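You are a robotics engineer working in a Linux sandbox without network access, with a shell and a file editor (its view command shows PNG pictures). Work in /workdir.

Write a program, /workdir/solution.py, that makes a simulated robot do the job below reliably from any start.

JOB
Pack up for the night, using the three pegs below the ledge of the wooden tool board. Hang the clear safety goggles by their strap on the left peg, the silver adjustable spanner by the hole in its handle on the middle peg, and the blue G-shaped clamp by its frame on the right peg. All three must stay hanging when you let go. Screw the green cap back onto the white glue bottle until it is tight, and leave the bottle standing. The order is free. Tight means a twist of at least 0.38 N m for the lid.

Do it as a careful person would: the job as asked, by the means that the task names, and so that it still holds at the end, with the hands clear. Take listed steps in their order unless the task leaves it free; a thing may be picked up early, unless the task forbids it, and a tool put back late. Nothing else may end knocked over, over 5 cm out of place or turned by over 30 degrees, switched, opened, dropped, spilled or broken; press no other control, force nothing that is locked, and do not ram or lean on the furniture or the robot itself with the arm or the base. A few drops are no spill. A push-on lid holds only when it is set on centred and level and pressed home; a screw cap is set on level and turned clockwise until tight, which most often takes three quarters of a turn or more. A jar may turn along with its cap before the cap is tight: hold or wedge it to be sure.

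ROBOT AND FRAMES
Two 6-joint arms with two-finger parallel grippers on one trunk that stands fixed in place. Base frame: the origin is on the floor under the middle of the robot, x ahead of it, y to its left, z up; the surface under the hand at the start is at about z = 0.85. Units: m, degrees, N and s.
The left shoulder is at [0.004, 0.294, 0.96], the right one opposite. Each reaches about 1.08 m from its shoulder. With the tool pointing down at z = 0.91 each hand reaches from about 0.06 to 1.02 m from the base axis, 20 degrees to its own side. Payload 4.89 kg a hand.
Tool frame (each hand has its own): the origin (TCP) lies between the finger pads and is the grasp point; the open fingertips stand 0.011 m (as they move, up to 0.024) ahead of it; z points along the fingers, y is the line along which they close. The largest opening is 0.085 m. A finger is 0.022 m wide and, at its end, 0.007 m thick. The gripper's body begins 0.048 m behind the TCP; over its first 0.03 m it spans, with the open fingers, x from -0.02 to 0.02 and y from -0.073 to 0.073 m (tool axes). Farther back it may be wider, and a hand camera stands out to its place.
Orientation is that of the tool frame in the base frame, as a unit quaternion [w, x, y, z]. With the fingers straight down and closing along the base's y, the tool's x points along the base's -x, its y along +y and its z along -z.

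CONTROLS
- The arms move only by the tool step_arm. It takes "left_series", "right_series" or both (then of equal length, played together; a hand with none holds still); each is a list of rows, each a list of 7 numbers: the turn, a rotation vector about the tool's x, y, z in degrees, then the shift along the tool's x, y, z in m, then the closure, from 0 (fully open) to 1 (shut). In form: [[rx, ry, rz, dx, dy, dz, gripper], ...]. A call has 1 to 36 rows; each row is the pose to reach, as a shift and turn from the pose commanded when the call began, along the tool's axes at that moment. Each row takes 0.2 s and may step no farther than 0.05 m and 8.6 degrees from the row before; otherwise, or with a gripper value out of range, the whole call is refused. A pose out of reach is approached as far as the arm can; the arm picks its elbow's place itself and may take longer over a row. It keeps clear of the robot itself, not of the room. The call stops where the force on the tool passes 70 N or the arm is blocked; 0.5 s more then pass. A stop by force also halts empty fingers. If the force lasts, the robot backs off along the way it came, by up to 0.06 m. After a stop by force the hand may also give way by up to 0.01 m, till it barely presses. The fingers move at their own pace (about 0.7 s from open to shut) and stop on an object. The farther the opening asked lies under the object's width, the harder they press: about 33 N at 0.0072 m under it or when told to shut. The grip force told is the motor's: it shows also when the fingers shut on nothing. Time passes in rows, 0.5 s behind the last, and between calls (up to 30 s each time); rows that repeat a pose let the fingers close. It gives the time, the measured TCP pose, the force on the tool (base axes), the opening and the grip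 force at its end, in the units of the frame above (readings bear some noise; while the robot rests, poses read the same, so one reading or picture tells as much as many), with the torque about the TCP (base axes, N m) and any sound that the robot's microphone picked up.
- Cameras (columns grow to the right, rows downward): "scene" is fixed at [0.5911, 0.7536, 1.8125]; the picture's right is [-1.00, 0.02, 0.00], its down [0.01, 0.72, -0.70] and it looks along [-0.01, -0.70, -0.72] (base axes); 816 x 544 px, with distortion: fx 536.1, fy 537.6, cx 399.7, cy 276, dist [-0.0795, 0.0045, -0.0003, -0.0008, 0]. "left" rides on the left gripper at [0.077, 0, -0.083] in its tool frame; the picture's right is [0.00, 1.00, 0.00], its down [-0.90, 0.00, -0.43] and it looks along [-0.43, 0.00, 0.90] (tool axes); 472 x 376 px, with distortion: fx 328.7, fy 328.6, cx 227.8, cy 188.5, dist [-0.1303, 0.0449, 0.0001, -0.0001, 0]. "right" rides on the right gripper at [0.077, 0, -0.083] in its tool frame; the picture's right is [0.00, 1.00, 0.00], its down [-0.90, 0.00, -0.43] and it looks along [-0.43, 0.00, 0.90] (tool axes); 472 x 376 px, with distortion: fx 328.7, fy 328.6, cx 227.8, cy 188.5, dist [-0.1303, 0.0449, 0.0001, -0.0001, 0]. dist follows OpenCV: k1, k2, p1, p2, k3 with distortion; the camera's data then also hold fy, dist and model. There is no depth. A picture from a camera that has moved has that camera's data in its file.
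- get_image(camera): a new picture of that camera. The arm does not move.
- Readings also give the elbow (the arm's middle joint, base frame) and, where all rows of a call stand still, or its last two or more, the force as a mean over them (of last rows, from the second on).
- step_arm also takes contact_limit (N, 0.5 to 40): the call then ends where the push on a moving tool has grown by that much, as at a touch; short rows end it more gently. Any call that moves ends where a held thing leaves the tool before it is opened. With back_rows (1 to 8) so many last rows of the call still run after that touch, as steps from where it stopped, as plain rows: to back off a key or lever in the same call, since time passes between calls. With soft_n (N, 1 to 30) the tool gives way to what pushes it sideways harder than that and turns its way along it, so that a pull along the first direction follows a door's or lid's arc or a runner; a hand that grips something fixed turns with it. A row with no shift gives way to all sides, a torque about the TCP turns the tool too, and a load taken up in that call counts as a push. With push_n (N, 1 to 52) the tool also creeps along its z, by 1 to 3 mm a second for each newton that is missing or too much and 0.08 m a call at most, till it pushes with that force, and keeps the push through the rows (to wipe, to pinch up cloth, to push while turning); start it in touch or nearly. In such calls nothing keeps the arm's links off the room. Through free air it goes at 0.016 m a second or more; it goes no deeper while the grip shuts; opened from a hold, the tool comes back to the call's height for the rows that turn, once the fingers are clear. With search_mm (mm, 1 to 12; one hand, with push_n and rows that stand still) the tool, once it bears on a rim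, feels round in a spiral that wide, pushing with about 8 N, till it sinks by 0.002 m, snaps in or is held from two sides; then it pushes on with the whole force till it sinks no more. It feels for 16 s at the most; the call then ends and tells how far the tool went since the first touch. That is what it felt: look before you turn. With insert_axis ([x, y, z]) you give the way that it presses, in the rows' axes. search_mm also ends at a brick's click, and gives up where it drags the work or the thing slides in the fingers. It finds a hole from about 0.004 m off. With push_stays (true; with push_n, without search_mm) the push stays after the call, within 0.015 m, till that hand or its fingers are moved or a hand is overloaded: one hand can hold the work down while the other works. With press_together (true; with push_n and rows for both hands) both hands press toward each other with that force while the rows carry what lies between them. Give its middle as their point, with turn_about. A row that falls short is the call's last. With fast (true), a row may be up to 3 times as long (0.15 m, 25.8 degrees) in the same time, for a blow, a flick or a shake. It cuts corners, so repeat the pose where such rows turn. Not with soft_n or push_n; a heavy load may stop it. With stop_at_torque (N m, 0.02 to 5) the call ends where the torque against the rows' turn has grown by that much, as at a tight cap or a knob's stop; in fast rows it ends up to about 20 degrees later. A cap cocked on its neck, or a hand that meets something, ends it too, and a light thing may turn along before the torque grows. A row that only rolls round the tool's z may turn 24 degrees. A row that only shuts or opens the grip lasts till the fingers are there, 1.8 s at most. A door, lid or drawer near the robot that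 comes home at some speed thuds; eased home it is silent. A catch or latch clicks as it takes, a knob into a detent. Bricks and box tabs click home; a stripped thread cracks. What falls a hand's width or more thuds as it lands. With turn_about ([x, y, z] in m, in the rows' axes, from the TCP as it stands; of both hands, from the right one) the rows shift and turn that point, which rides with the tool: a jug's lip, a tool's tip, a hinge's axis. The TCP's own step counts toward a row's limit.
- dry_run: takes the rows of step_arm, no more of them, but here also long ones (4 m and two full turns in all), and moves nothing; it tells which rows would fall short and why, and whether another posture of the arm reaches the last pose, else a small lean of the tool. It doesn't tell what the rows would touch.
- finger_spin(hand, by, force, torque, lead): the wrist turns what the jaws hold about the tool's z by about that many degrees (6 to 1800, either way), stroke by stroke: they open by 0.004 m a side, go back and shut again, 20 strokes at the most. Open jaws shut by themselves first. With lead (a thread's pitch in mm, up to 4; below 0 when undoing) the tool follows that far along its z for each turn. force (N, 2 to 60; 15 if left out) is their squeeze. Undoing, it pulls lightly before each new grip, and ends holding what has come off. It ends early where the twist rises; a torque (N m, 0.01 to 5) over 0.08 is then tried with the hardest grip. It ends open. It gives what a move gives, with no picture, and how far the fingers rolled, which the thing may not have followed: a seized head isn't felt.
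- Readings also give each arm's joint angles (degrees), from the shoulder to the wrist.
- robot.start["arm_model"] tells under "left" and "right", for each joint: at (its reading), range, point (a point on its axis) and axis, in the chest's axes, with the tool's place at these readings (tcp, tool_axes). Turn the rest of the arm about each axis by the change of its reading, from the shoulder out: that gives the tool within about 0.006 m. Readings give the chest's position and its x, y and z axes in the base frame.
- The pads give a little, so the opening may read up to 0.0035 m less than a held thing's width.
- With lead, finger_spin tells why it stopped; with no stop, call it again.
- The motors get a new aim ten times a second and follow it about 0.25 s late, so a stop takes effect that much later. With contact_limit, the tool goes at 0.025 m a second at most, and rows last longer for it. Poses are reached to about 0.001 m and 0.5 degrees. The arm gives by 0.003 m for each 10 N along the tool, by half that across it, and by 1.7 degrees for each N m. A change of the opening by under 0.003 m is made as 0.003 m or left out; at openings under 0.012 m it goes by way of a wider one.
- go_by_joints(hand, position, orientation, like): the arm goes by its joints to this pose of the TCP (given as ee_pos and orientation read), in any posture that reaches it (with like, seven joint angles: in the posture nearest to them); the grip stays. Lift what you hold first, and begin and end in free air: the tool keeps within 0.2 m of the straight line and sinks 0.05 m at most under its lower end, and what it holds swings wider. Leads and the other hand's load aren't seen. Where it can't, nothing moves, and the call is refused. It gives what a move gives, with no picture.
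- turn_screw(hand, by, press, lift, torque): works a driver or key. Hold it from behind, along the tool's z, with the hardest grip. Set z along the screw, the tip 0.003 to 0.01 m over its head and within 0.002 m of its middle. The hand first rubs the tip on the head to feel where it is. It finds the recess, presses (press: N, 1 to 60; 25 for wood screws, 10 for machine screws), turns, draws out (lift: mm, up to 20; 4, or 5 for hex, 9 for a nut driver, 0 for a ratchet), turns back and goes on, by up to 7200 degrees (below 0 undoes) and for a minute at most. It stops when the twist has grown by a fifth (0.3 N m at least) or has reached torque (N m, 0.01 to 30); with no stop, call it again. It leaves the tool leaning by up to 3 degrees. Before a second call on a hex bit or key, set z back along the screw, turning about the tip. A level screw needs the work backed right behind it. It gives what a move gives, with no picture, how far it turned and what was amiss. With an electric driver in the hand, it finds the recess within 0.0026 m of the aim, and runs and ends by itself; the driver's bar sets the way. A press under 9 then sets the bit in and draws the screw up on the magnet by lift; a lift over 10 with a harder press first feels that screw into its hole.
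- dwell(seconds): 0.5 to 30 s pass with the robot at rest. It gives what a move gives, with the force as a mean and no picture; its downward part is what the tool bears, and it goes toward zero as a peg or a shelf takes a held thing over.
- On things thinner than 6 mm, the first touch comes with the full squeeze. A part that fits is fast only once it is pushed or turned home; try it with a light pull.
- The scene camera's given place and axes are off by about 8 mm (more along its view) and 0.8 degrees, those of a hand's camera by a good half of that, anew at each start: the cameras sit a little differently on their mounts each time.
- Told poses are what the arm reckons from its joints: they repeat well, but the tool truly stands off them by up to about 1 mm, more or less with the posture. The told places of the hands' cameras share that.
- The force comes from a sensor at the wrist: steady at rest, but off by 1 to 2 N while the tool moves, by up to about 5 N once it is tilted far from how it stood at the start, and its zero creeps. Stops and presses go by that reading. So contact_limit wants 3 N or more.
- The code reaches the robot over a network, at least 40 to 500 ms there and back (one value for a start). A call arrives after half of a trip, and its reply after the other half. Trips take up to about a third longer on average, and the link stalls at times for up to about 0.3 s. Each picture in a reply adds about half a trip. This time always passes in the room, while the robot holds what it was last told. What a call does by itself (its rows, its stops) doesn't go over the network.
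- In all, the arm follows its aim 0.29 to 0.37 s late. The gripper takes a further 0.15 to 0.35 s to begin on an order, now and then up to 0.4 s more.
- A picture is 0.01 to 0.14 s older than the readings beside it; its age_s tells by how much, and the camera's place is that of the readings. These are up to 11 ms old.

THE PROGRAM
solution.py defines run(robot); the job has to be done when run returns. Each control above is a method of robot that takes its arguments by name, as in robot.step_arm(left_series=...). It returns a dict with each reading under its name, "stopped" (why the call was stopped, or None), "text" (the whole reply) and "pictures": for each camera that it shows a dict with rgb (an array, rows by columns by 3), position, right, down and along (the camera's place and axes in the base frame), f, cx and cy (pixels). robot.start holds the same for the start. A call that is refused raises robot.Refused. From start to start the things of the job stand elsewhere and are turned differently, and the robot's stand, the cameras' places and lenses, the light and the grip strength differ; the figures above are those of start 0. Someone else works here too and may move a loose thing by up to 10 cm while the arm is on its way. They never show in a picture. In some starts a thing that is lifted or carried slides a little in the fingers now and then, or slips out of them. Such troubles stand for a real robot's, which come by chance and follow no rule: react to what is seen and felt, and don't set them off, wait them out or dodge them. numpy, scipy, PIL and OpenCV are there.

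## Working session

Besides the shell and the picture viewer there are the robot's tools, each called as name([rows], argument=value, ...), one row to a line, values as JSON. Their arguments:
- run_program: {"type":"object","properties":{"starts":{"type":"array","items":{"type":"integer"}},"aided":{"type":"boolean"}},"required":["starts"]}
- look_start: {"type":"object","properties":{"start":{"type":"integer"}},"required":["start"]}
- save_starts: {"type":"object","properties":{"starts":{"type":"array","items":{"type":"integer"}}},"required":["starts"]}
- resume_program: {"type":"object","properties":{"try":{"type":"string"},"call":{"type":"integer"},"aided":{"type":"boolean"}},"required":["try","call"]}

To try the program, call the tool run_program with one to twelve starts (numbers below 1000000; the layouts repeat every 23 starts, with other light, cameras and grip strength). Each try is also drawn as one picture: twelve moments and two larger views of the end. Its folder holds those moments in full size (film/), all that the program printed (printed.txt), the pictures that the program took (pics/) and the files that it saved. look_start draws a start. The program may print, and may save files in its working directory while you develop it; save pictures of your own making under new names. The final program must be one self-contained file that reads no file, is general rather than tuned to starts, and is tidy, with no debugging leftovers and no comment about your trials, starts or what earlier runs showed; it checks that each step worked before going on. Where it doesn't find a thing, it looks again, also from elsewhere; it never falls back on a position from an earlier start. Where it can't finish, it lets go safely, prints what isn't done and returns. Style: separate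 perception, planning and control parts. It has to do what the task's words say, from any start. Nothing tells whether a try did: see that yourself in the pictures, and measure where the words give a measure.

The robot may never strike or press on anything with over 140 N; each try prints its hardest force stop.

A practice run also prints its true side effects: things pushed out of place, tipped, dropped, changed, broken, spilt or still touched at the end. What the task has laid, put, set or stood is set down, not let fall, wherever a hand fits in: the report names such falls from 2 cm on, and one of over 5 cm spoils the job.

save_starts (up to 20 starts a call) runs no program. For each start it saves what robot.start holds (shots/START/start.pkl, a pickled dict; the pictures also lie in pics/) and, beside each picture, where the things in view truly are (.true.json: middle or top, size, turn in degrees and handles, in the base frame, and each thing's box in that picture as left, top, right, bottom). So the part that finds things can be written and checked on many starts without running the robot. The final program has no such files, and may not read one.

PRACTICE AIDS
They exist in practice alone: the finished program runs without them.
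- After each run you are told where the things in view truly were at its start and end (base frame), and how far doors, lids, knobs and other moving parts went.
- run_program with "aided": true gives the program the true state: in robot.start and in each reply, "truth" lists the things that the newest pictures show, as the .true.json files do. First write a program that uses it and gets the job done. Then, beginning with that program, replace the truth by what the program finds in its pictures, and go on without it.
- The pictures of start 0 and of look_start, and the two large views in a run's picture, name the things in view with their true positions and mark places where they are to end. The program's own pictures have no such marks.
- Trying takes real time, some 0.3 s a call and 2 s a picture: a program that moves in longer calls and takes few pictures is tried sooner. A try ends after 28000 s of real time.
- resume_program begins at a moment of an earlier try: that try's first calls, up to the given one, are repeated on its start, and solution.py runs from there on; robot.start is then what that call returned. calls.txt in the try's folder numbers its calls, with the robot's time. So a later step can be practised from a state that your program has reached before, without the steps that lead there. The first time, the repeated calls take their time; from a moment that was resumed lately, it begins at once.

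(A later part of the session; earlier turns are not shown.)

run_program(starts=[715,716,717,721,724,727,734,713,718,720,722,730], aided=true)

```text
start 715: the program ran to its end; ended at 614 s after 263 calls; force stops 0; side effects: none; picture: runs/035_start715/film.png
truly, at the start (base frame, m): g clamp middle [0.383, -0.392, 0.863], turned 100.0 degrees; right peg top [1.01, -0.25, 1.229], turned -90.0 degrees; adjustable spanner middle [0.454, -0.076, 0.858], turned 83.0 degrees; middle peg top [1.01, 0.0, 1.229], turned -90.0 degrees; safety goggles middle [0.371, 0.279, 0.887], turned 102.0 degrees; left peg top [1.01, 0.25, 1.229], turned -90.0 degrees; glue bottle middle [0.342, -0.097, 0.934], turned 62.0 degrees; lid middle [0.33, -0.2, 0.858], turned -90.0 degrees
truly, at the end (base frame, m): g clamp middle [1.006, -0.256, 1.154], turned -95.0 degrees; right peg top [1.01, -0.25, 1.229], turned -90.0 degrees; adjustable spanner middle [1.0, 0.002, 1.132], turned 144.0 degrees; middle peg top [1.01, 0.0, 1.229], turned -90.0 degrees; safety goggles middle [1.001, 0.25, 1.151], turned -102.0 degrees; left peg top [1.01, 0.25, 1.229], turned -90.0 degrees; glue bottle middle [0.324, -0.086, 0.934], turned 62.0 degrees; right dowel middle [0.62, 0.31, 0.898], slid to 0.0 (shut 0.0, open 0.014); drill stop button middle [0.635, 0.734, 1.325], slid to -0.0 (shut 0.0, open 0.004); oak rail middle [0.57, -0.45, 0.865], turned -97.0 degrees; drill feed lever middle [0.724, 0.672, 1.376], turned to -0.0 degrees (shut 0.0, open 100.0); dowelled rail middle [0.62, 0.38, 0.87], turned -90.0 degrees; drill guard middle [0.652, 0.752, 1.189], turned to 0.0 degrees (shut 0.0, open 100.0); drill start button middle [0.635, 0.766, 1.325], slid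 to -0.0 (shut 0.0, open 0.004); lid middle [0.324, -0.086, 1.014], turned 172.0 degrees; drill quill middle [0.7, 0.75, 1.284], slid to -0.0 (shut 0.0, open 0.06)
truly, parts that move: right dowel slides from 0 (shut) to 14 (open) mm: 0 at the start, 0 to 0 on the way, 0 at the end; left dowel slides from 0 (shut) to 14 (open) mm: 0 at the start, 0 to 0 on the way, 0 at the end; drill stop button slides from 0 (shut) to 4 (open) mm: -0 at the start, -0 to -0 on the way, -0 at the end; drill feed lever turns from 0 (shut) to 100 (open) degrees: -0 at the start, -0 to -0 on the way, -0 at the end; drill guard turns from 0 (shut) to 100 (open) degrees: 0 at the start, 0 to 0 on the way, 0 at the end; drill start button slides from 0 (shut) to 4 (open) mm: -0 at the start, -0 to -0 on the way, -0 at the end; drill quill slides from 0 (shut) to 60 (open) mm: -0 at the start, -0 to -0 on the way, -0 at the end; left bench drawer slides from 0 (shut) to 360 (open) mm: 0 at the start, 0 to 0 on the way, 0 at the end
Setback: the clamp slipped out of the fingers.
Setback: the clamp slipped out of the fingers.
Done.

start 716: the program ran to its end; ended at 609 s after 243 calls; force stops 0; side effects: none; picture: runs/035_start716/film.png
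truly, at the start (base frame, m): g clamp middle [0.385, -0.311, 0.863], turned 135.0 degrees; right peg top [1.06, -0.2, 1.229], turned -90.0 degrees; adjustable spanner middle [0.436, 0.027, 0.858], turned -3.0 degrees; middle peg top [1.06, 0.05, 1.229], turned -90.0 degrees; safety goggles middle [0.392, 0.319, 0.887], turned 81.0 degrees; left peg top [1.06, 0.3, 1.229], turned -90.0 degrees; glue bottle middle [0.416, -0.063, 0.934], turned 151.0 degrees; lid middle [0.38, -0.15, 0.858], turned -90.0 degrees
truly, at the end (base frame, m): g clamp middle [1.059, -0.207, 1.154], turned -100.0 degrees; right peg top [1.06, -0.2, 1.229], turned -90.0 degrees; adjustable spanner middle [1.052, 0.052, 1.131], turned 144.0 degrees; middle peg top [1.06, 0.05, 1.229], turned -90.0 degrees; safety goggles middle [1.054, 0.3, 1.15], turned -94.0 degrees; left peg top [1.06, 0.3, 1.229], turned -90.0 degrees; glue bottle middle [0.467, -0.084, 0.934], turned 151.0 degrees; right dowel middle [0.67, 0.36, 0.898], slid to 0.0 (shut 0.0, open 0.014); oak rail middle [0.62, -0.4, 0.865], turned -97.0 degrees; left dowel middle [0.67, 0.5, 0.898], slid to 0.0 (shut 0.0, open 0.014); dowelled rail middle [0.67, 0.43, 0.87], turned -90.0 degrees; ash offcut middle [0.365, 0.59, 0.862], turned -60.0 degrees; walnut offcut middle [0.43, 0.62, 0.862], turned -90.0 degrees; glue brush middle [0.72, -0.38, 0.857], turned -90.0 degrees; wood shaving middle [0.59, -0.6, 0.852], turned -128.0 degrees
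truly, parts that move: right dowel slides from 0 (shut) to 14 (open) mm: 0 at the start, 0 to 0 on the way, 0 at the end; left dowel slides from 0 (shut) to 14 (open) mm: 0 at the start, 0 to 0 on the way, 0 at the end; drill feed lever turns from 0 (shut) to 100 (open) degrees: -0 at the start, -0 to -0 on the way, -0 at the end; right bench drawer slides from 0 (shut) to 360 (open) mm: 0 at the start, 0 to 0 on the way, 0 at the end
Done.

start 717: the program ran to its end; ended at 558 s after 251 calls; force stops 0; side effects: none; picture: runs/035_start717/film.png
truly, at the start (base frame, m): g clamp middle [0.388, -0.41, 0.863], turned 119.0 degrees; right peg top [1.01, -0.25, 1.229], turned -90.0 degrees; adjustable spanner middle [0.431, -0.034, 0.858], turned -80.0 degrees; middle peg top [1.01, 0.0, 1.229], turned -90.0 degrees; safety goggles middle [0.357, 0.239, 0.887], turned -100.0 degrees; left peg top [1.01, 0.25, 1.229], turned -90.0 degrees; glue bottle middle [0.339, -0.055, 0.934], turned -93.0 degrees; lid middle [0.33, -0.2, 0.858], turned -90.0 degrees
truly, at the end (base frame, m): g clamp middle [1.008, -0.256, 1.154], turned -95.0 degrees; right peg top [1.01, -0.25, 1.229], turned -90.0 degrees; adjustable spanner middle [0.999, 0.002, 1.132], turned 125.0 degrees; middle peg top [1.01, 0.0, 1.229], turned -90.0 degrees; safety goggles middle [1.002, 0.249, 1.151], turned -94.0 degrees; left peg top [1.01, 0.25, 1.229], turned -90.0 degrees; glue bottle middle [0.306, -0.054, 0.934], turned -94.0 degrees; oak rail middle [0.57, -0.45, 0.865], turned -97.0 degrees; drill feed lever middle [0.724, 0.672, 1.376], turned to -0.0 degrees (shut 0.0, open 100.0); dowelled rail middle [0.62, 0.38, 0.87], turned -90.0 degrees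; drill guard middle [0.652, 0.752, 1.189], turned to 0.0 degrees (shut 0.0, open 100.0); drill chuck middle [0.7, 0.75, 1.192], turned to 0.0 degrees (shut 0.0, open 360.0); drill quill middle [0.7, 0.75, 1.284], slid to -0.0 (shut 0.0, open 0.06); glue brush middle [0.67, -0.43, 0.857], turned -90.0 degrees; walnut board middle [0.6, -0.19, 0.861], turned -82.0 degrees; lid middle [0.306, -0.054, 1.014], turned 120.0 degrees
truly, parts that move: right dowel slides from 0 (shut) to 14 (open) mm: 0 at the start, 0 to 0 on the way, 0 at the end; left dowel slides from 0 (shut) to 14 (open) mm: 0 at the start, 0 to 0 on the way, 0 at the end; drill feed lever turns from 0 (shut) to 100 (open) degrees: -0 at the start, -0 to -0 on the way, -0 at the end; drill guard turns from 0 (shut) to 100 (open) degrees: 0 at the start, 0 to 0 on the way, 0 at the end; drill chuck turns from 0 (shut) to 360 (open) degrees: 0 at the start, 0 to 0 on the way, 0 at the end; drill quill slides from 0 (shut) to 60 (open) mm: -0 at the start, -0 to -0 on the way, -0 at the end; middle bench drawer slides from 0 (shut) to 360 (open) mm: 0 at the start, 0 to 0 on the way, 0 at the end
Setback: the clamp slipped out of the fingers.
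Done.

start 721: the program ran to its end; ended at 526 s after 219 calls; force stops 0; side effects: none; picture: runs/035_start721/film.png
truly, at the start (base frame, m): g clamp middle [0.408, -0.422, 0.863], turned 91.0 degrees; adjustable spanner middle [0.447, -0.134, 0.858], turned -112.0 degrees; safety goggles middle [0.364, 0.188, 0.887], turned 5.0 degrees; glue bottle middle [0.325, -0.168, 0.934], turned -176.0 degrees
truly, at the end (base frame, m): g clamp middle [1.007, -0.306, 1.154], turned -101.0 degrees; adjustable spanner middle [0.999, -0.05, 1.132], turned -163.0 degrees; safety goggles middle [1.001, 0.201, 1.151], turned -103.0 degrees; left peg top [1.01, 0.2, 1.229], turned -90.0 degrees; glue bottle middle [0.346, -0.129, 0.934], turned -177.0 degrees; drill guard middle [0.652, 0.702, 1.189], turned to 0.0 degrees (shut 0.0, open 100.0); drill feed lever middle [0.724, 0.622, 1.376], turned to -0.0 degrees (shut 0.0, open 100.0); lid middle [0.346, -0.129, 1.014], turned 169.0 degrees; drill quill middle [0.7, 0.7, 1.284], slid to -0.0 (shut 0.0, open 0.06); drill chuck middle [0.7, 0.7, 1.192], turned to 0.0 degrees (shut 0.0, open 360.0); right dowel middle [0.62, 0.26, 0.898], slid to 0.0 (shut 0.0, open 0.014); oak rail middle [0.57, -0.5, 0.865], turned -97.0 degrees; dowelled rail middle [0.62, 0.33, 0.87], turned -90.0 degrees; walnut offcut middle [0.38, 0.52, 0.862], turned -90.0 degrees; walnut block middle [0.48, 0.58, 0.867], turned -96.0 degrees; walnut board middle [0.6, -0.24, 0.861], turned -82.0 degrees
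truly, parts that move: right dowel slides from 0 (shut) to 14 (open) mm: 0 at the start, 0 to 0 on the way, 0 at the end; left dowel slides from 0 (shut) to 14 (open) mm: 0 at the start, 0 to 0 on the way, 0 at the end; drill feed lever turns from 0 (shut) to 100 (open) degrees: -0 at the start, -0 to -0 on the way, -0 at the end; drill guard turns from 0 (shut) to 100 (open) degrees: 0 at the start, 0 to 0 on the way, 0 at the end; drill chuck turns from 0 (shut) to 360 (open) degrees: 0 at the start, 0 to 0 on the way, 0 at the end; drill quill slides from 0 (shut) to 60 (open) mm: -0 at the start, -0 to -0 on the way, -0 at the end; middle bench drawer slides from 0 (shut) to 360 (open) mm: 0 at the start, 0 to 0 on the way, 0 at the end
Done.

start 724: the program ran to its end; ended at 448 s after 225 calls; force stops 0; side effects: none; picture: runs/035_start724/film.png
truly, at the start (base frame, m): g clamp middle [0.4, -0.35, 0.863], turned -90.0 degrees; right peg top [1.01, -0.25, 1.229], turned -90.0 degrees; adjustable spanner middle [0.439, -0.007, 0.858], turned -92.0 degrees; middle peg top [1.01, 0.0, 1.229], turned -90.0 degrees; safety goggles middle [0.314, 0.314, 0.887], turned 90.0 degrees; left peg top [1.01, 0.25, 1.229], turned -90.0 degrees; glue bottle middle [0.407, -0.2, 0.934], turned -80.0 degrees
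truly, at the end (base frame, m): g clamp middle [1.006, -0.256, 1.154], turned -97.0 degrees; right peg top [1.01, -0.25, 1.229], turned -90.0 degrees; adjustable spanner middle [0.999, 0.0, 1.132], turned -158.0 degrees; middle peg top [1.01, 0.0, 1.229], turned -90.0 degrees; safety goggles middle [0.997, 0.248, 1.151], turned -78.0 degrees; left peg top [1.01, 0.25, 1.229], turned -90.0 degrees; glue bottle middle [0.45, -0.2, 0.934], turned -80.0 degrees; lid middle [0.45, -0.2, 1.014], turned -135.0 degrees; right dowel middle [0.62, 0.31, 0.898], slid to 0.0 (shut 0.0, open 0.014); oak rail middle [0.57, -0.45, 0.865], turned -97.0 degrees; drill feed lever middle [0.724, 0.672, 1.376], turned to -0.0 degrees (shut 0.0, open 100.0); dowelled rail middle [0.62, 0.38, 0.87], turned -90.0 degrees; glue brush middle [0.67, -0.43, 0.857], turned -90.0 degrees; walnut offcut middle [0.38, 0.57, 0.862], turned -90.0 degrees; ash offcut middle [0.315, 0.54, 0.862], turned -60.0 degrees; walnut board middle [0.6, -0.19, 0.861], turned -82.0 degrees
truly, parts that move: right dowel slides from 0 (shut) to 14 (open) mm: 0 at the start, 0 to 0 on the way, 0 at the end; left dowel slides from 0 (shut) to 14 (open) mm: 0 at the start, 0 to 0 on the way, 0 at the end; drill feed lever turns from 0 (shut) to 100 (open) degrees: -0 at the start, -0 to -0 on the way, -0 at the end; left bench drawer slides from 0 (shut) to 360 (open) mm: 0 at the start, 0 to 0 on the way, 0 at the end; middle bench drawer slides from 0 (shut) to 360 (open) mm: 0 at the start, 0 to 0 on the way, 0 at the end
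Done.

start 727: the program ran to its end; ended at 547 s after 242 calls; force stops 0; side effects: none; picture: runs/035_start727/film.png
truly, at the start (base frame, m): g clamp middle [0.398, -0.405, 0.863], turned -20.0 degrees; right peg top [1.01, -0.2, 1.229], turned -90.0 degrees; adjustable spanner middle [0.43, -0.02, 0.858], turned -90.0 degrees; middle peg top [1.01, 0.05, 1.229], turned -90.0 degrees; safety goggles middle [0.349, 0.249, 0.887], turned 40.0 degrees; left peg top [1.01, 0.3, 1.229], turned -90.0 degrees; glue bottle middle [0.356, -0.033, 0.934], turned 3.0 degrees
truly, at the end (base frame, m): g clamp middle [1.011, -0.206, 1.154], turned -96.0 degrees; right peg top [1.01, -0.2, 1.229], turned -90.0 degrees; adjustable spanner middle [1.002, 0.05, 1.131], turned -167.0 degrees; middle peg top [1.01, 0.05, 1.229], turned -90.0 degrees; safety goggles middle [1.003, 0.299, 1.151], turned -95.0 degrees; left peg top [1.01, 0.3, 1.229], turned -90.0 degrees; glue bottle middle [0.337, -0.027, 0.934], turned 0.0 degrees; oak rail middle [0.57, -0.4, 0.865], turned -97.0 degrees; dowelled rail middle [0.62, 0.43, 0.87], turned -90.0 degrees; glue brush middle [0.67, -0.38, 0.857], turned -90.0 degrees; drill feed lever middle [0.724, 0.722, 1.376], turned to -0.0 degrees (shut 0.0, open 100.0); wood shaving middle [0.54, -0.6, 0.852], turned -128.0 degrees; drill guard middle [0.652, 0.802, 1.189], turned to 0.0 degrees (shut 0.0, open 100.0)
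truly, parts that move: right dowel slides from 0 (shut) to 14 (open) mm: 0 at the start, 0 to 0 on the way, 0 at the end; left dowel slides from 0 (shut) to 14 (open) mm: 0 at the start, 0 to 0 on the way, 0 at the end; drill feed lever turns from 0 (shut) to 100 (open) degrees: -0 at the start, -0 to -0 on the way, -0 at the end; drill guard turns from 0 (shut) to 100 (open) degrees: 0 at the start, 0 to 0 on the way, 0 at the end; middle bench drawer slides from 0 (shut) to 360 (open) mm: 0 at the start, 0 to 0 on the way, 0 at the end; drill chuck turns from 0 (shut) to 360 (open) degrees: 0 at the start, 0 to 0 on the way, 0 at the end; drill quill slides from 0 (shut) to 60 (open) mm: -0 at the start, -0 to -0 on the way, -0 at the end
Done.

start 734: the program ran to its end; ended at 527 s after 237 calls; force stops 0; side effects: none; picture: runs/035_start734/film.png
truly, at the start (base frame, m): g clamp middle [0.337, -0.354, 0.863], turned 155.0 degrees; right peg top [1.01, -0.25, 1.229], turned -90.0 degrees; adjustable spanner middle [0.447, -0.008, 0.858], turned -66.0 degrees; middle peg top [1.01, 0.0, 1.229], turned -90.0 degrees; safety goggles middle [0.411, 0.253, 0.887], turned -14.0 degrees; left peg top [1.01, 0.25, 1.229], turned -90.0 degrees; glue bottle middle [0.396, -0.192, 0.934], turned -179.0 degrees
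truly, at the end (base frame, m): g clamp middle [1.008, -0.257, 1.154], turned -99.0 degrees; right peg top [1.01, -0.25, 1.229], turned -90.0 degrees; adjustable spanner middle [0.999, 0.002, 1.132], turned 130.0 degrees; middle peg top [1.01, 0.0, 1.229], turned -90.0 degrees; safety goggles middle [1.003, 0.249, 1.151], turned -94.0 degrees; left peg top [1.01, 0.25, 1.229], turned -90.0 degrees; glue bottle middle [0.439, -0.192, 0.934], turned 179.0 degrees; lid middle [0.439, -0.192, 1.014], turned -114.0 degrees; oak rail middle [0.57, -0.45, 0.865], turned -97.0 degrees; drill feed lever middle [0.724, 0.672, 1.376], turned to -0.0 degrees (shut 0.0, open 100.0); dowelled rail middle [0.62, 0.38, 0.87], turned -90.0 degrees; drill guard middle [0.652, 0.752, 1.189], turned to 0.0 degrees (shut 0.0, open 100.0); drill quill middle [0.7, 0.75, 1.284], slid to -0.0 (shut 0.0, open 0.06); drill chuck middle [0.7, 0.75, 1.192], turned to 0.0 degrees (shut 0.0, open 360.0); glue brush middle [0.67, -0.43, 0.857], turned -90.0 degrees; walnut board middle [0.6, -0.19, 0.861], turned -82.0 degrees
truly, parts that move: right dowel slides from 0 (shut) to 14 (open) mm: 0 at the start, 0 to 0 on the way, 0 at the end; left dowel slides from 0 (shut) to 14 (open) mm: 0 at the start, 0 to 0 on the way, 0 at the end; drill feed lever turns from 0 (shut) to 100 (open) degrees: -0 at the start, -0 to -0 on the way, -0 at the end; drill guard turns from 0 (shut) to 100 (open) degrees: 0 at the start, 0 to 0 on the way, 0 at the end; drill chuck turns from 0 (shut) to 360 (open) degrees: 0 at the start, 0 to 0 on the way, 0 at the end; drill quill slides from 0 (shut) to 60 (open) mm: -0 at the start, -0 to -0 on the way, -0 at the end; middle bench drawer slides from 0 (shut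) to 360 (open) mm: 0 at the start, 0 to 0 on the way, 0 at the end
Done.

start 713: the program ran to its end; ended at 445 s after 207 calls; force stops 0; side effects: none; picture: runs/035_start713/film.png
truly, at the start (base frame, m): g clamp middle [0.372, -0.392, 0.863], turned -3.0 degrees; right peg top [1.01, -0.2, 1.229], turned -90.0 degrees; adjustable spanner middle [0.34, -0.013, 0.858], turned -9.0 degrees; middle peg top [1.01, 0.05, 1.229], turned -90.0 degrees; safety goggles middle [0.344, 0.216, 0.887], turned -92.0 degrees; left peg top [1.01, 0.3, 1.229], turned -90.0 degrees; glue bottle middle [0.439, -0.282, 0.934], turned -25.0 degrees
truly, at the end (base frame, m): g clamp middle [1.01, -0.206, 1.154], turned -102.0 degrees; right peg top [1.01, -0.2, 1.229], turned -90.0 degrees; adjustable spanner middle [0.997, 0.052, 1.132], turned 128.0 degrees; middle peg top [1.01, 0.05, 1.229], turned -90.0 degrees; safety goggles middle [1.001, 0.301, 1.151], turned -103.0 degrees; left peg top [1.01, 0.3, 1.229], turned -90.0 degrees; glue bottle middle [0.439, -0.282, 0.934], turned -26.0 degrees; lid middle [0.439, -0.282, 1.014], turned 83.0 degrees; right dowel middle [0.62, 0.36, 0.898], slid to 0.0 (shut 0.0, open 0.014); oak rail middle [0.57, -0.4, 0.865], turned -97.0 degrees; dowelled rail middle [0.62, 0.43, 0.87], turned -90.0 degrees; drill stop button middle [0.635, 0.784, 1.325], slid to -0.0 (shut 0.0, open 0.004); drill feed lever middle [0.724, 0.722, 1.376], turned to -0.0 degrees (shut 0.0, open 100.0); glue brush middle [0.67, -0.38, 0.857], turned -90.0 degrees; drill guard middle [0.652, 0.802, 1.189], turned to 0.0 degrees (shut 0.0, open 100.0); wood shaving middle [0.54, -0.6, 0.852], turned -128.0 degrees
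truly, parts that move: right dowel slides from 0 (shut) to 14 (open) mm: 0 at the start, 0 to 0 on the way, 0 at the end; left dowel slides from 0 (shut) to 14 (open) mm: 0 at the start, 0 to 0 on the way, 0 at the end; drill feed lever turns from 0 (shut) to 100 (open) degrees: -0 at the start, -0 to -0 on the way, -0 at the end; drill stop button slides from 0 (shut) to 4 (open) mm: -0 at the start, -0 to -0 on the way, -0 at the end; drill guard turns from 0 (shut) to 100 (open) degrees: 0 at the start, 0 to 0 on the way, 0 at the end; left bench drawer slides from 0 (shut) to 360 (open) mm: 0 at the start, 0 to 0 on the way, 0 at the end; middle bench drawer slides from 0 (shut) to 360 (open) mm: 0 at the start, 0 to 0 on the way, 0 at the end
Done.

start 718: the program ran to its end; ended at 428 s after 206 calls; force stops 0; side effects: none; picture: runs/035_start718/film.png
truly, at the start (base frame, m): g clamp middle [0.39, -0.39, 0.863], turned 123.0 degrees; right peg top [1.01, -0.25, 1.229], turned -90.0 degrees; adjustable spanner middle [0.43, -0.07, 0.858], turned -90.0 degrees; middle peg top [1.01, 0.0, 1.229], turned -90.0 degrees; safety goggles middle [0.344, 0.163, 0.887], turned 83.0 degrees; left peg top [1.01, 0.25, 1.229], turned -90.0 degrees; glue bottle middle [0.48, -0.21, 0.934], turned -90.0 degrees
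truly, at the end (base frame, m): g clamp middle [1.011, -0.256, 1.154], turned -92.0 degrees; right peg top [1.01, -0.25, 1.229], turned -90.0 degrees; adjustable spanner middle [0.999, 0.0, 1.132], turned -154.0 degrees; middle peg top [1.01, 0.0, 1.229], turned -90.0 degrees; safety goggles middle [1.002, 0.249, 1.151], turned -94.0 degrees; left peg top [1.01, 0.25, 1.229], turned -90.0 degrees; glue bottle middle [0.481, -0.211, 0.934], turned -90.0 degrees; lid middle [0.481, -0.211, 1.014], turned -27.0 degrees; left dowel middle [0.62, 0.45, 0.898], slid to 0.0 (shut 0.0, open 0.014); right dowel middle [0.62, 0.31, 0.898], slid to 0.0 (shut 0.0, open 0.014); oak rail middle [0.57, -0.45, 0.865], turned -97.0 degrees; drill feed lever middle [0.724, 0.672, 1.376], turned to -0.0 degrees (shut 0.0, open 100.0); dowelled rail middle [0.62, 0.38, 0.87], turned -90.0 degrees; glue brush middle [0.67, -0.43, 0.857], turned -90.0 degrees; walnut board middle [0.6, -0.19, 0.861], turned -82.0 degrees
truly, parts that move: right dowel slides from 0 (shut) to 14 (open) mm: 0 at the start, 0 to 0 on the way, 0 at the end; left dowel slides from 0 (shut) to 14 (open) mm: 0 at the start, 0 to 0 on the way, 0 at the end; drill feed lever turns from 0 (shut) to 100 (open) degrees: -0 at the start, -0 to -0 on the way, -0 at the end; middle bench drawer slides from 0 (shut) to 360 (open) mm: 0 at the start, 0 to 0 on the way, 0 at the end
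Done.

start 720: the program ran to its end; ended at 464 s after 219 calls; force stops 0; side effects: none; picture: runs/035_start720/film.png
truly, at the start (base frame, m): g clamp middle [0.316, -0.347, 0.863], turned 122.0 degrees; adjustable spanner middle [0.341, -0.01, 0.858], turned 34.0 degrees; safety goggles middle [0.291, 0.269, 0.887], turned 165.0 degrees; glue bottle middle [0.376, -0.17, 0.934], turned -52.0 degrees
truly, at the end (base frame, m): g clamp middle [0.956, -0.256, 1.154], turned -100.0 degrees; adjustable spanner middle [0.949, 0.0, 1.132], turned -155.0 degrees; middle peg top [0.96, 0.0, 1.229], turned -90.0 degrees; safety goggles middle [0.951, 0.25, 1.151], turned -100.0 degrees; glue bottle middle [0.396, -0.171, 0.934], turned -53.0 degrees; lid middle [0.396, -0.171, 1.014], turned -124.0 degrees; left dowel middle [0.57, 0.45, 0.898], slid to 0.0 (shut 0.0, open 0.014); right dowel middle [0.57, 0.31, 0.898], slid to 0.0 (shut 0.0, open 0.014); drill feed lever middle [0.674, 0.672, 1.376], turned to -0.0 degrees (shut 0.0, open 100.0); dowelled rail middle [0.57, 0.38, 0.87], turned -90.0 degrees; oak rail middle [0.52, -0.45, 0.865], turned -97.0 degrees; drill guard middle [0.602, 0.752, 1.189], turned to 0.0 degrees (shut 0.0, open 100.0); drill quill middle [0.65, 0.75, 1.284], slid to -0.0 (shut 0.0, open 0.06); drill chuck middle [0.65, 0.75, 1.192], turned to 0.0 degrees (shut 0.0, open 360.0); glue brush middle [0.62, -0.43, 0.857], turned -90.0 degrees; glue pot middle [0.7, -0.39, 0.873], turned -90.0 degrees
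truly, parts that move: right dowel slides from 0 (shut) to 14 (open) mm: 0 at the start, 0 to 0 on the way, 0 at the end; left dowel slides from 0 (shut) to 14 (open) mm: 0 at the start, 0 to 0 on the way, 0 at the end; drill feed lever turns from 0 (shut) to 100 (open) degrees: -0 at the start, -0 to -0 on the way, -0 at the end; drill guard turns from 0 (shut) to 100 (open) degrees: 0 at the start, 0 to 0 on the way, 0 at the end; drill chuck turns from 0 (shut) to 360 (open) degrees: 0 at the start, 0 to 0 on the way, 0 at the end; drill quill slides from 0 (shut) to 60 (open) mm: -0 at the start, -0 to -0 on the way, -0 at the end; middle bench drawer slides from 0 (shut) to 360 (open) mm: 0 at the start, 0 to 0 on the way, 0 at the end
Done.

start 722: the program ran to its end; ended at 500 s after 206 calls; force stops 0; side effects: none; picture: runs/035_start722/film.png
truly, at the start (base frame, m): g clamp middle [0.345, -0.437, 0.863], turned -86.0 degrees; right peg top [1.01, -0.3, 1.229], turned -90.0 degrees; adjustable spanner middle [0.396, -0.067, 0.858], turned -143.0 degrees; middle peg top [1.01, -0.05, 1.229], turned -90.0 degrees; safety goggles middle [0.38, 0.195, 0.887], turned -26.0 degrees; left peg top [1.01, 0.2, 1.229], turned -90.0 degrees; glue bottle middle [0.48, -0.26, 0.934], turned -90.0 degrees
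truly, at the end (base frame, m): g clamp middle [1.009, -0.306, 1.154], turned -101.0 degrees; right peg top [1.01, -0.3, 1.229], turned -90.0 degrees; adjustable spanner middle [0.997, -0.049, 1.132], turned 176.0 degrees; middle peg top [1.01, -0.05, 1.229], turned -90.0 degrees; safety goggles middle [1.001, 0.201, 1.151], turned -104.0 degrees; left peg top [1.01, 0.2, 1.229], turned -90.0 degrees; glue bottle middle [0.481, -0.261, 0.934], turned -90.0 degrees; lid middle [0.481, -0.261, 1.014], turned -33.0 degrees; drill guard middle [0.652, 0.702, 1.189], turned to 0.0 degrees (shut 0.0, open 100.0); drill feed lever middle [0.724, 0.622, 1.376], turned to -0.0 degrees (shut 0.0, open 100.0); drill chuck middle [0.7, 0.7, 1.192], turned to 0.0 degrees (shut 0.0, open 360.0); drill quill middle [0.7, 0.7, 1.284], slid to -0.0 (shut 0.0, open 0.06); oak rail middle [0.57, -0.5, 0.865], turned -97.0 degrees; walnut offcut middle [0.38, 0.52, 0.862], turned -90.0 degrees; walnut block middle [0.48, 0.58, 0.867], turned -96.0 degrees; ash offcut middle [0.315, 0.49, 0.862], turned -60.0 degrees
truly, parts that move: right dowel slides from 0 (shut) to 14 (open) mm: 0 at the start, 0 to 0 on the way, 0 at the end; left dowel slides from 0 (shut) to 14 (open) mm: 0 at the start, 0 to 0 on the way, 0 at the end; drill feed lever turns from 0 (shut) to 100 (open) degrees: -0 at the start, -0 to -0 on the way, -0 at the end; left bench drawer slides from 0 (shut) to 360 (open) mm: 0 at the start, 0 to 0 on the way, 0 at the end; middle bench drawer slides from 0 (shut) to 360 (open) mm: 0 at the start, 0 to 0 on the way, 0 at the end; drill belt lid turns from 0 (shut) to 105 (open) degrees: -0 at the start, -0 to -0 on the way, -0 at the end; drill guard turns from 0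 (shut) to 100 (open) degrees: 0 at the start, 0 to 0 on the way, 0 at the end; drill chuck turns from 0 (shut) to 360 (open) degrees: 0 at the start, 0 to 0 on the way, 0 at the end
Done.

start 730: the program ran to its end; ended at 445 s after 219 calls; force stops 0; side effects: none; picture: runs/035_start730/film.png
truly, at the start (base frame, m): g clamp middle [0.468, -0.26, 0.863], turned 87.0 degrees; right peg top [1.06, -0.2, 1.229], turned -90.0 degrees; adjustable spanner middle [0.455, 0.0, 0.858], turned -90.0 degrees; middle peg top [1.06, 0.05, 1.229], turned -90.0 degrees; safety goggles middle [0.412, 0.319, 0.887], turned 53.0 degrees; left peg top [1.06, 0.3, 1.229], turned -90.0 degrees; glue bottle middle [0.531, -0.052, 0.934], turned -176.0 degrees
truly, at the end (base frame, m): g clamp middle [1.06, -0.207, 1.154], turned -103.0 degrees; right peg top [1.06, -0.2, 1.229], turned -90.0 degrees; adjustable spanner middle [1.05, 0.05, 1.132], turned -157.0 degrees; middle peg top [1.06, 0.05, 1.229], turned -90.0 degrees; safety goggles middle [1.054, 0.299, 1.15], turned -92.0 degrees; left peg top [1.06, 0.3, 1.229], turned -90.0 degrees; glue bottle middle [0.532, -0.053, 0.934], turned -175.0 degrees; oak rail middle [0.62, -0.4, 0.865], turned -97.0 degrees; dowelled rail middle [0.67, 0.43, 0.87], turned -90.0 degrees; ash offcut middle [0.365, 0.59, 0.862], turned -60.0 degrees; walnut offcut middle [0.43, 0.62, 0.862], turned -90.0 degrees; drill stop button middle [0.685, 0.784, 1.325], slid to -0.0 (shut 0.0, open 0.004); glue brush middle [0.72, -0.38, 0.857], turned -90.0 degrees; wood shaving middle [0.59, -0.6, 0.852], turned -128.0 degrees
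truly, parts that move: right dowel slides from 0 (shut) to 14 (open) mm: 0 at the start, 0 to 0 on the way, 0 at the end; left dowel slides from 0 (shut) to 14 (open) mm: 0 at the start, 0 to 0 on the way, 0 at the end; drill stop button slides from 0 (shut) to 4 (open) mm: -0 at the start, -0 to -0 on the way, -0 at the end; drill feed lever turns from 0 (shut) to 100 (open) degrees: -0 at the start, -0 to -0 on the way, -0 at the end; drill quill slides from 0 (shut) to 60 (open) mm: -0 at the start, -0 to -0 on the way, -0 at the end; drill chuck turns from 0 (shut) to 360 (open) degrees: 0 at the start, 0 to 0 on the way, 0 at the end; middle bench drawer slides from 0 (shut) to 360 (open) mm: 0 at the start, 0 to 0 on the way, 0 at the end; drill guard turns from 0 (shut) to 100 (open) degrees: 0 at the start, 0 to 0 on the way, 0 at the end
Done.
```

```bash
cd /workdir; python3 dev/summ.py 035; grep -h " closed " runs/035_*/log.txt | awk '{printf "%s ",$5}'; echo; cat /tmp/f1.txt /tmp/f2.txt | wc -l; grep -h FAIL /tmp/f1.txt /tmp/f2.txt | cut -c1-250; grep -ho "{.*}" /tmp/f1.txt /tmp/f2.txt | grep -o "'[^']*'" | sort | uniq -c | sort -rn; grep -ho "<<[^>]*>>" /tmp/f1.txt /tmp/f2.txt | sort | uniq -c
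```

```text
start713 go5.3 [v22 inh go 1.00 1,-1,4 r-3,0] low(1,0,-33) H1.00/-41 | sp21.3 went4/0.0 went29/0.0 low(-2,0,-29) H0.88/-42 | cl22.0 low(-2,1,-38) H0.96/-38 | ca29.3 bo59.3 seat-4 srch(-2,1,-13) turn253 tw3:0.56
start715 go5.3 [v22 inh go 1.00 1,-2,4 r-4,0] low(-1,-1,-33) H1.00/-41 | bo58.8 aside20 sp21.7 went4/0.0 went29/0.0 low(-2,0,-31) H0.87/-38 | cl21.7 <<c142 v43 the clamp slipped out of the fingers>> cl22.0 <<c163 v49 the clamp slipped out of the fingers>> cl21.7 low(-1,-1,-38) H0.97/-39 | ca29.7 bo59.5 seat-12 turn252 tw3:0.54
start716 go4.6 [v22 inh go 1.00 3,-1,4 r-4,-0] low(-1,0,-34) H1.00/-35 | bo58.4 aside44 sp21.7 went4/0.0 went30/0.0 low(-1,-0,-27) H0.81/-28 | cl21.7 low(-0,-1,-38) H0.97/-35 | bo59.5 aside45 ca29.0 bo59.5 seat-9 turn254 tw3:0.54
start717 go5.3 [v22 inh go 0.93 2,-2,3 r-2,0] low(-1,-0,-34) H1.00/-30 | bo58.0 aside32 sp21.3 [v34 inh sp 1.00 0,0,-0 r3,0] [v35 inh sp 1.00 3,-0,0 r-12,-0] went4/0.0 went30/0.0 low(-2,1,-27) H0.77/-30 | cl21.5 <<c145 v44 the clamp slipped out of the fingers>> cl21.5 low(-2,-0,-38) H0.97/-38 | ca29.3 bo59.5 seat-20 srch(-0,3,-20) turn252 tw3:0.57
start718 go4.8 [v22 inh go 0.93 4,-2,4 r-2,-0] low(-1,0,-33) H1.00/-28 | sp21.3 [v30 inh sp 1.00 2,0,0 r-6,-0] [v32 inh sp 1.00 6,0,-0 r1,-0] went4/0.0 went30/0.0 low(-2,-0,-25) H0.85/-32 | cl21.6 low(-2,-0,-38) H0.97/-39 | ca29.7 bo58.5 seat-10 turn252 tw3:0.56
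start720 go5.3 [v22 inh go 1.00 1,-2,4 r-2,0] low(-1,-0,-34) H1.00/-37 | sp21.1 went4/0.0 went30/0.0 low(-2,-1,-30) H0.90/-37 | cl21.6 low(-2,-0,-38) H0.97/-37 | bo59.5 aside20 ca29.3 bo59.5 seat-10 turn253 tw3:0.53
start721 go5.1 [v22 inh go 1.00 1,-2,4 r-3,0] low(0,0,-34) H1.00/-39 | sp21.8 went3/0.0 went30/0.0 low(-1,-0,-27) H0.87/-34 | cl21.8 low(-1,-1,-38) H0.97/-38 | bo59.2 aside45 ca29.6 bo59.2 seat-1 srch(-1,0,-10) turn252 tw3:0.54
start722 go5.1 [v22 inh go 1.00 1,-2,4 r-3,0] low(0,-0,-33) H1.00/-41 | sp21.3 went3/0.0 went30/0.0 low(-2,-0,-30) H0.92/-41 | cl21.7 low(-1,-0,-38) H0.97/-38 | ca29.6 bo59.7 seat-0 srch(-2,1,-9) turn253 tw3:0.56
start724 go5.2 [v22 inh go 1.00 2,-3,5 r-3,0] low(-1,-0,-34) H1.00/-30 | sp21.1 [v32 inh sp 1.00 4,0,-0 r-2,0] went4/0.0 went30/0.0 low(0,-0,-29) H0.87/-38 | cl21.6 low(-0,-1,-37) H0.97/-37 | bo59.6 aside45 ca29.3 bo59.6 seat-14 srch(-2,-1,-14) turn252 tw3:0.56
start727 go4.4 [v22 inh go 1.00 3,-2,4 r-5,-0] low(-0,-0,-33) H1.00/-37 | bo58.8 aside30 sp21.5 went4/0.0 went30/0.0 low(-1,-1,-30) H0.77/-31 | cl21.5 low(1,-0,-38) H0.98/-41 | bo58.8 aside20 ca29.6 bo59.6 seat-10 turn253 tw3:0.54
start730 go4.3 [v22 inh go 1.00 2,-2,4 r-4,0] low(1,0,-34) H1.00/-35 | sp21.6 went4/0.0 went30/0.0 low(-2,1,-26) H0.81/-37 | [v40 still cl 0.00] cl21.6 low(-2,1,-38) H0.97/-38 | ca29.3 bo57.6 seat-10 turn253 tw3:0.56
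start734 go4.5 [v22 inh go 1.00 3,-2,4 r-4,-0] low(-0,0,-33) H1.00/-38 | [v28 still sp 0.13] sp21.3 went4/0.0 went30/0.0 low(-1,-1,-28) H0.87/-35 | cl21.6 low(-1,-0,-38) H0.97/-40 | bo58.8 aside45 ca29.1 bo58.8 seat-9 turn253 tw3:0.54
1.0000 1.0000 1.0000 0.9722 1.0000 1.0000 1.0000 1.0000 1.0000 0.9722 1.0000 1.0000 
268
537 FAIL -0.05 0.0 gol133 r0,y0 PB gol131 r0,y0 spr75 r-8,y0 r-5,y0 clr39 moved <<neither hand can get at the clamp>> car42 PB car41  119s
      8 'limit5@hang/carry_out'
      8 'limit5@check_hanging/hang'
      7 'noik@thread_spanner/hang'
      4 'noik@lower_onto_peg/hang'
      3 'limit2@lower_onto_peg/hang'
      2 'hit bottle@withdraw/put_back/plan_for_load'
      2 'hit bottle@put_back/plan_for_load/bring_to_peg'
      1 'limit2@thread_spanner/hang'
      1 'limit2@hang/carry_out'
      1 <<neither hand can get at the clamp>>
     10 <<the peg is out of reach with this grasp>>
```

```bash
cd /workdir && grep -h -E "limit5|noik|limit2" /tmp/f1.txt /tmp/f2.txt | cut -c1-270
```

```text
302 ok 0.05 0.05 gol205 r0,y0 spl24 r8,y0 r5,y0 clr117 r-9,y0 car54 {'noik@thread_spanner/hang': 0, 'noik@lower_onto_peg/hang': 0} 5s
343 ok -0.05 0.05 gol138 r0,y0 spl61 moved spl109 r-12,y0 clr38 r-9,y0 car34 PB car30 {'limit5@hang/carry_out': 0, 'limit5@check_hanging/hang': 0} 42s
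352 ok -0.05 -0.05 gol226 r0,y0 spr52 r12,y0 r17,y0 clr92 r-9,y0 PB clr93 r-9,y0 car36 {'limit5@hang/carry_out': 0, 'limit5@check_hanging/hang': 0} 8s
360 ok 0.05 0.05 gol156 r0,y0 spl99 r8,y0 r5,y0 clr50 r-9,y0 car-19 aside45 car26 PB car24 {'noik@thread_spanner/hang': 0, 'limit2@lower_onto_peg/hang': -10} 17s
373 ok 0.0 0.05 gol215 r0,y0 spl-13 aside46 spl26 r-12,y0 PB spl23 r-12,y0 clr181 r-9,y0 car-14 aside45 car28 {'limit5@hang/carry_out': 0, 'limit5@check_hanging/hang': 0} 15s
400 ok 0.05 -0.05 gol28 r0,y0 spr-20 aside46 spr22 r-8,y0 r-5,y0 clr94 r-9,y0 PB clr97 r-9,y0 car84 {'noik@thread_spanner/hang': 0, 'limit2@lower_onto_peg/hang': -8} 16s
402 ok 0.05 -0.05 gol198 r0,y0 spr38 r-8,y0 r-5,y0 clr130 r8,y0 car17 moved car-25 aside45 car20 {'limit2@thread_spanner/hang': -6} 9s
438 ok 0.05 0.05 gol129 moved gol219 r0,y0 spl152 r8,y0 r5,y0 clr98 r-9,y0 car72 PB car74 {'noik@thread_spanner/hang': 0, 'noik@lower_onto_peg/hang': 0} 8s
514 ok 0.05 0.05 gol187 r0,y0 spl143* r-12,y0 r5,y0 clr30 r-9,y0 car17 {'noik@thread_spanner/hang': 0, 'limit2@lower_onto_peg/hang': -5} 12s
518 ok -0.05 -0.05 gol87 r0,y0 spr48 r12,y0 r17,y0 clr115 r-9,y0 PB clr115 r-9,y0 car-15 aside46 car27 PB car28 {'limit5@hang/carry_out': 0, 'limit5@check_hanging/hang': 0} 15s
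526 ok 0.0 0.0 gol169 r0,y0 spl-12 aside45 spr33 r12,y0 clr54 r8,y0 r13,y0 car-24 aside44 car21 moved car36 {'limit5@hang/carry_out': 0, 'limit5@check_hanging/hang': 0} 15s
568 ok 0.05 0.05 gol172 r0,y0 spl80 r8,y0 PB spl80 r8,y0 r5,y0 clr50 r8,y0 car-19 aside43 car26 {'noik@thread_spanner/hang': 0, 'noik@lower_onto_peg/hang': 0} 13s
570 ok -0.05 0.05 gol103 r0,y0 PB gol105 r0,y0 spl103 r-12,y0 PB spl104 r-12,y0 clr36 r13,y0 car48 {'limit5@hang/carry_out': 0, 'limit5@check_hanging/hang': 0} 11s
576 ok -0.05 0.05 gol65 r0,y0 spl121 r-12,y0 clr53 r-9,y0 car-23 aside43 car23 {'limit5@hang/carry_out': -2, 'limit5@check_hanging/hang': -2} 9s
579 ok 0.05 -0.05 gol251 r0,y0 PB gol251 r0,y0 spr8 aside21 spr28 r-8,y0 r-5,y0 clr101 r-9,y0 car-29 aside45 car15 {'noik@thread_spanner/hang': 0, 'noik@lower_onto_peg/hang': 0} 30s
586 ok 0.05 -0.05 gol173 r0,y0 spr148 r12,y0 r-5,y0 clr87 r-9,y0 car39 {'noik@thread_spanner/hang': 0, 'noik@lower_onto_peg/hang': 0, 'limit2@hang/carry_out': -8} 7s
628 ok -0.05 0.05 gol133 r0,y0 spl129 r-12,y0 clr48 r-9,y0 PB clr50 moved clr2 r-9,y0 car37 {'limit5@hang/carry_out': -1, 'limit5@check_hanging/hang': -1} 9s
```

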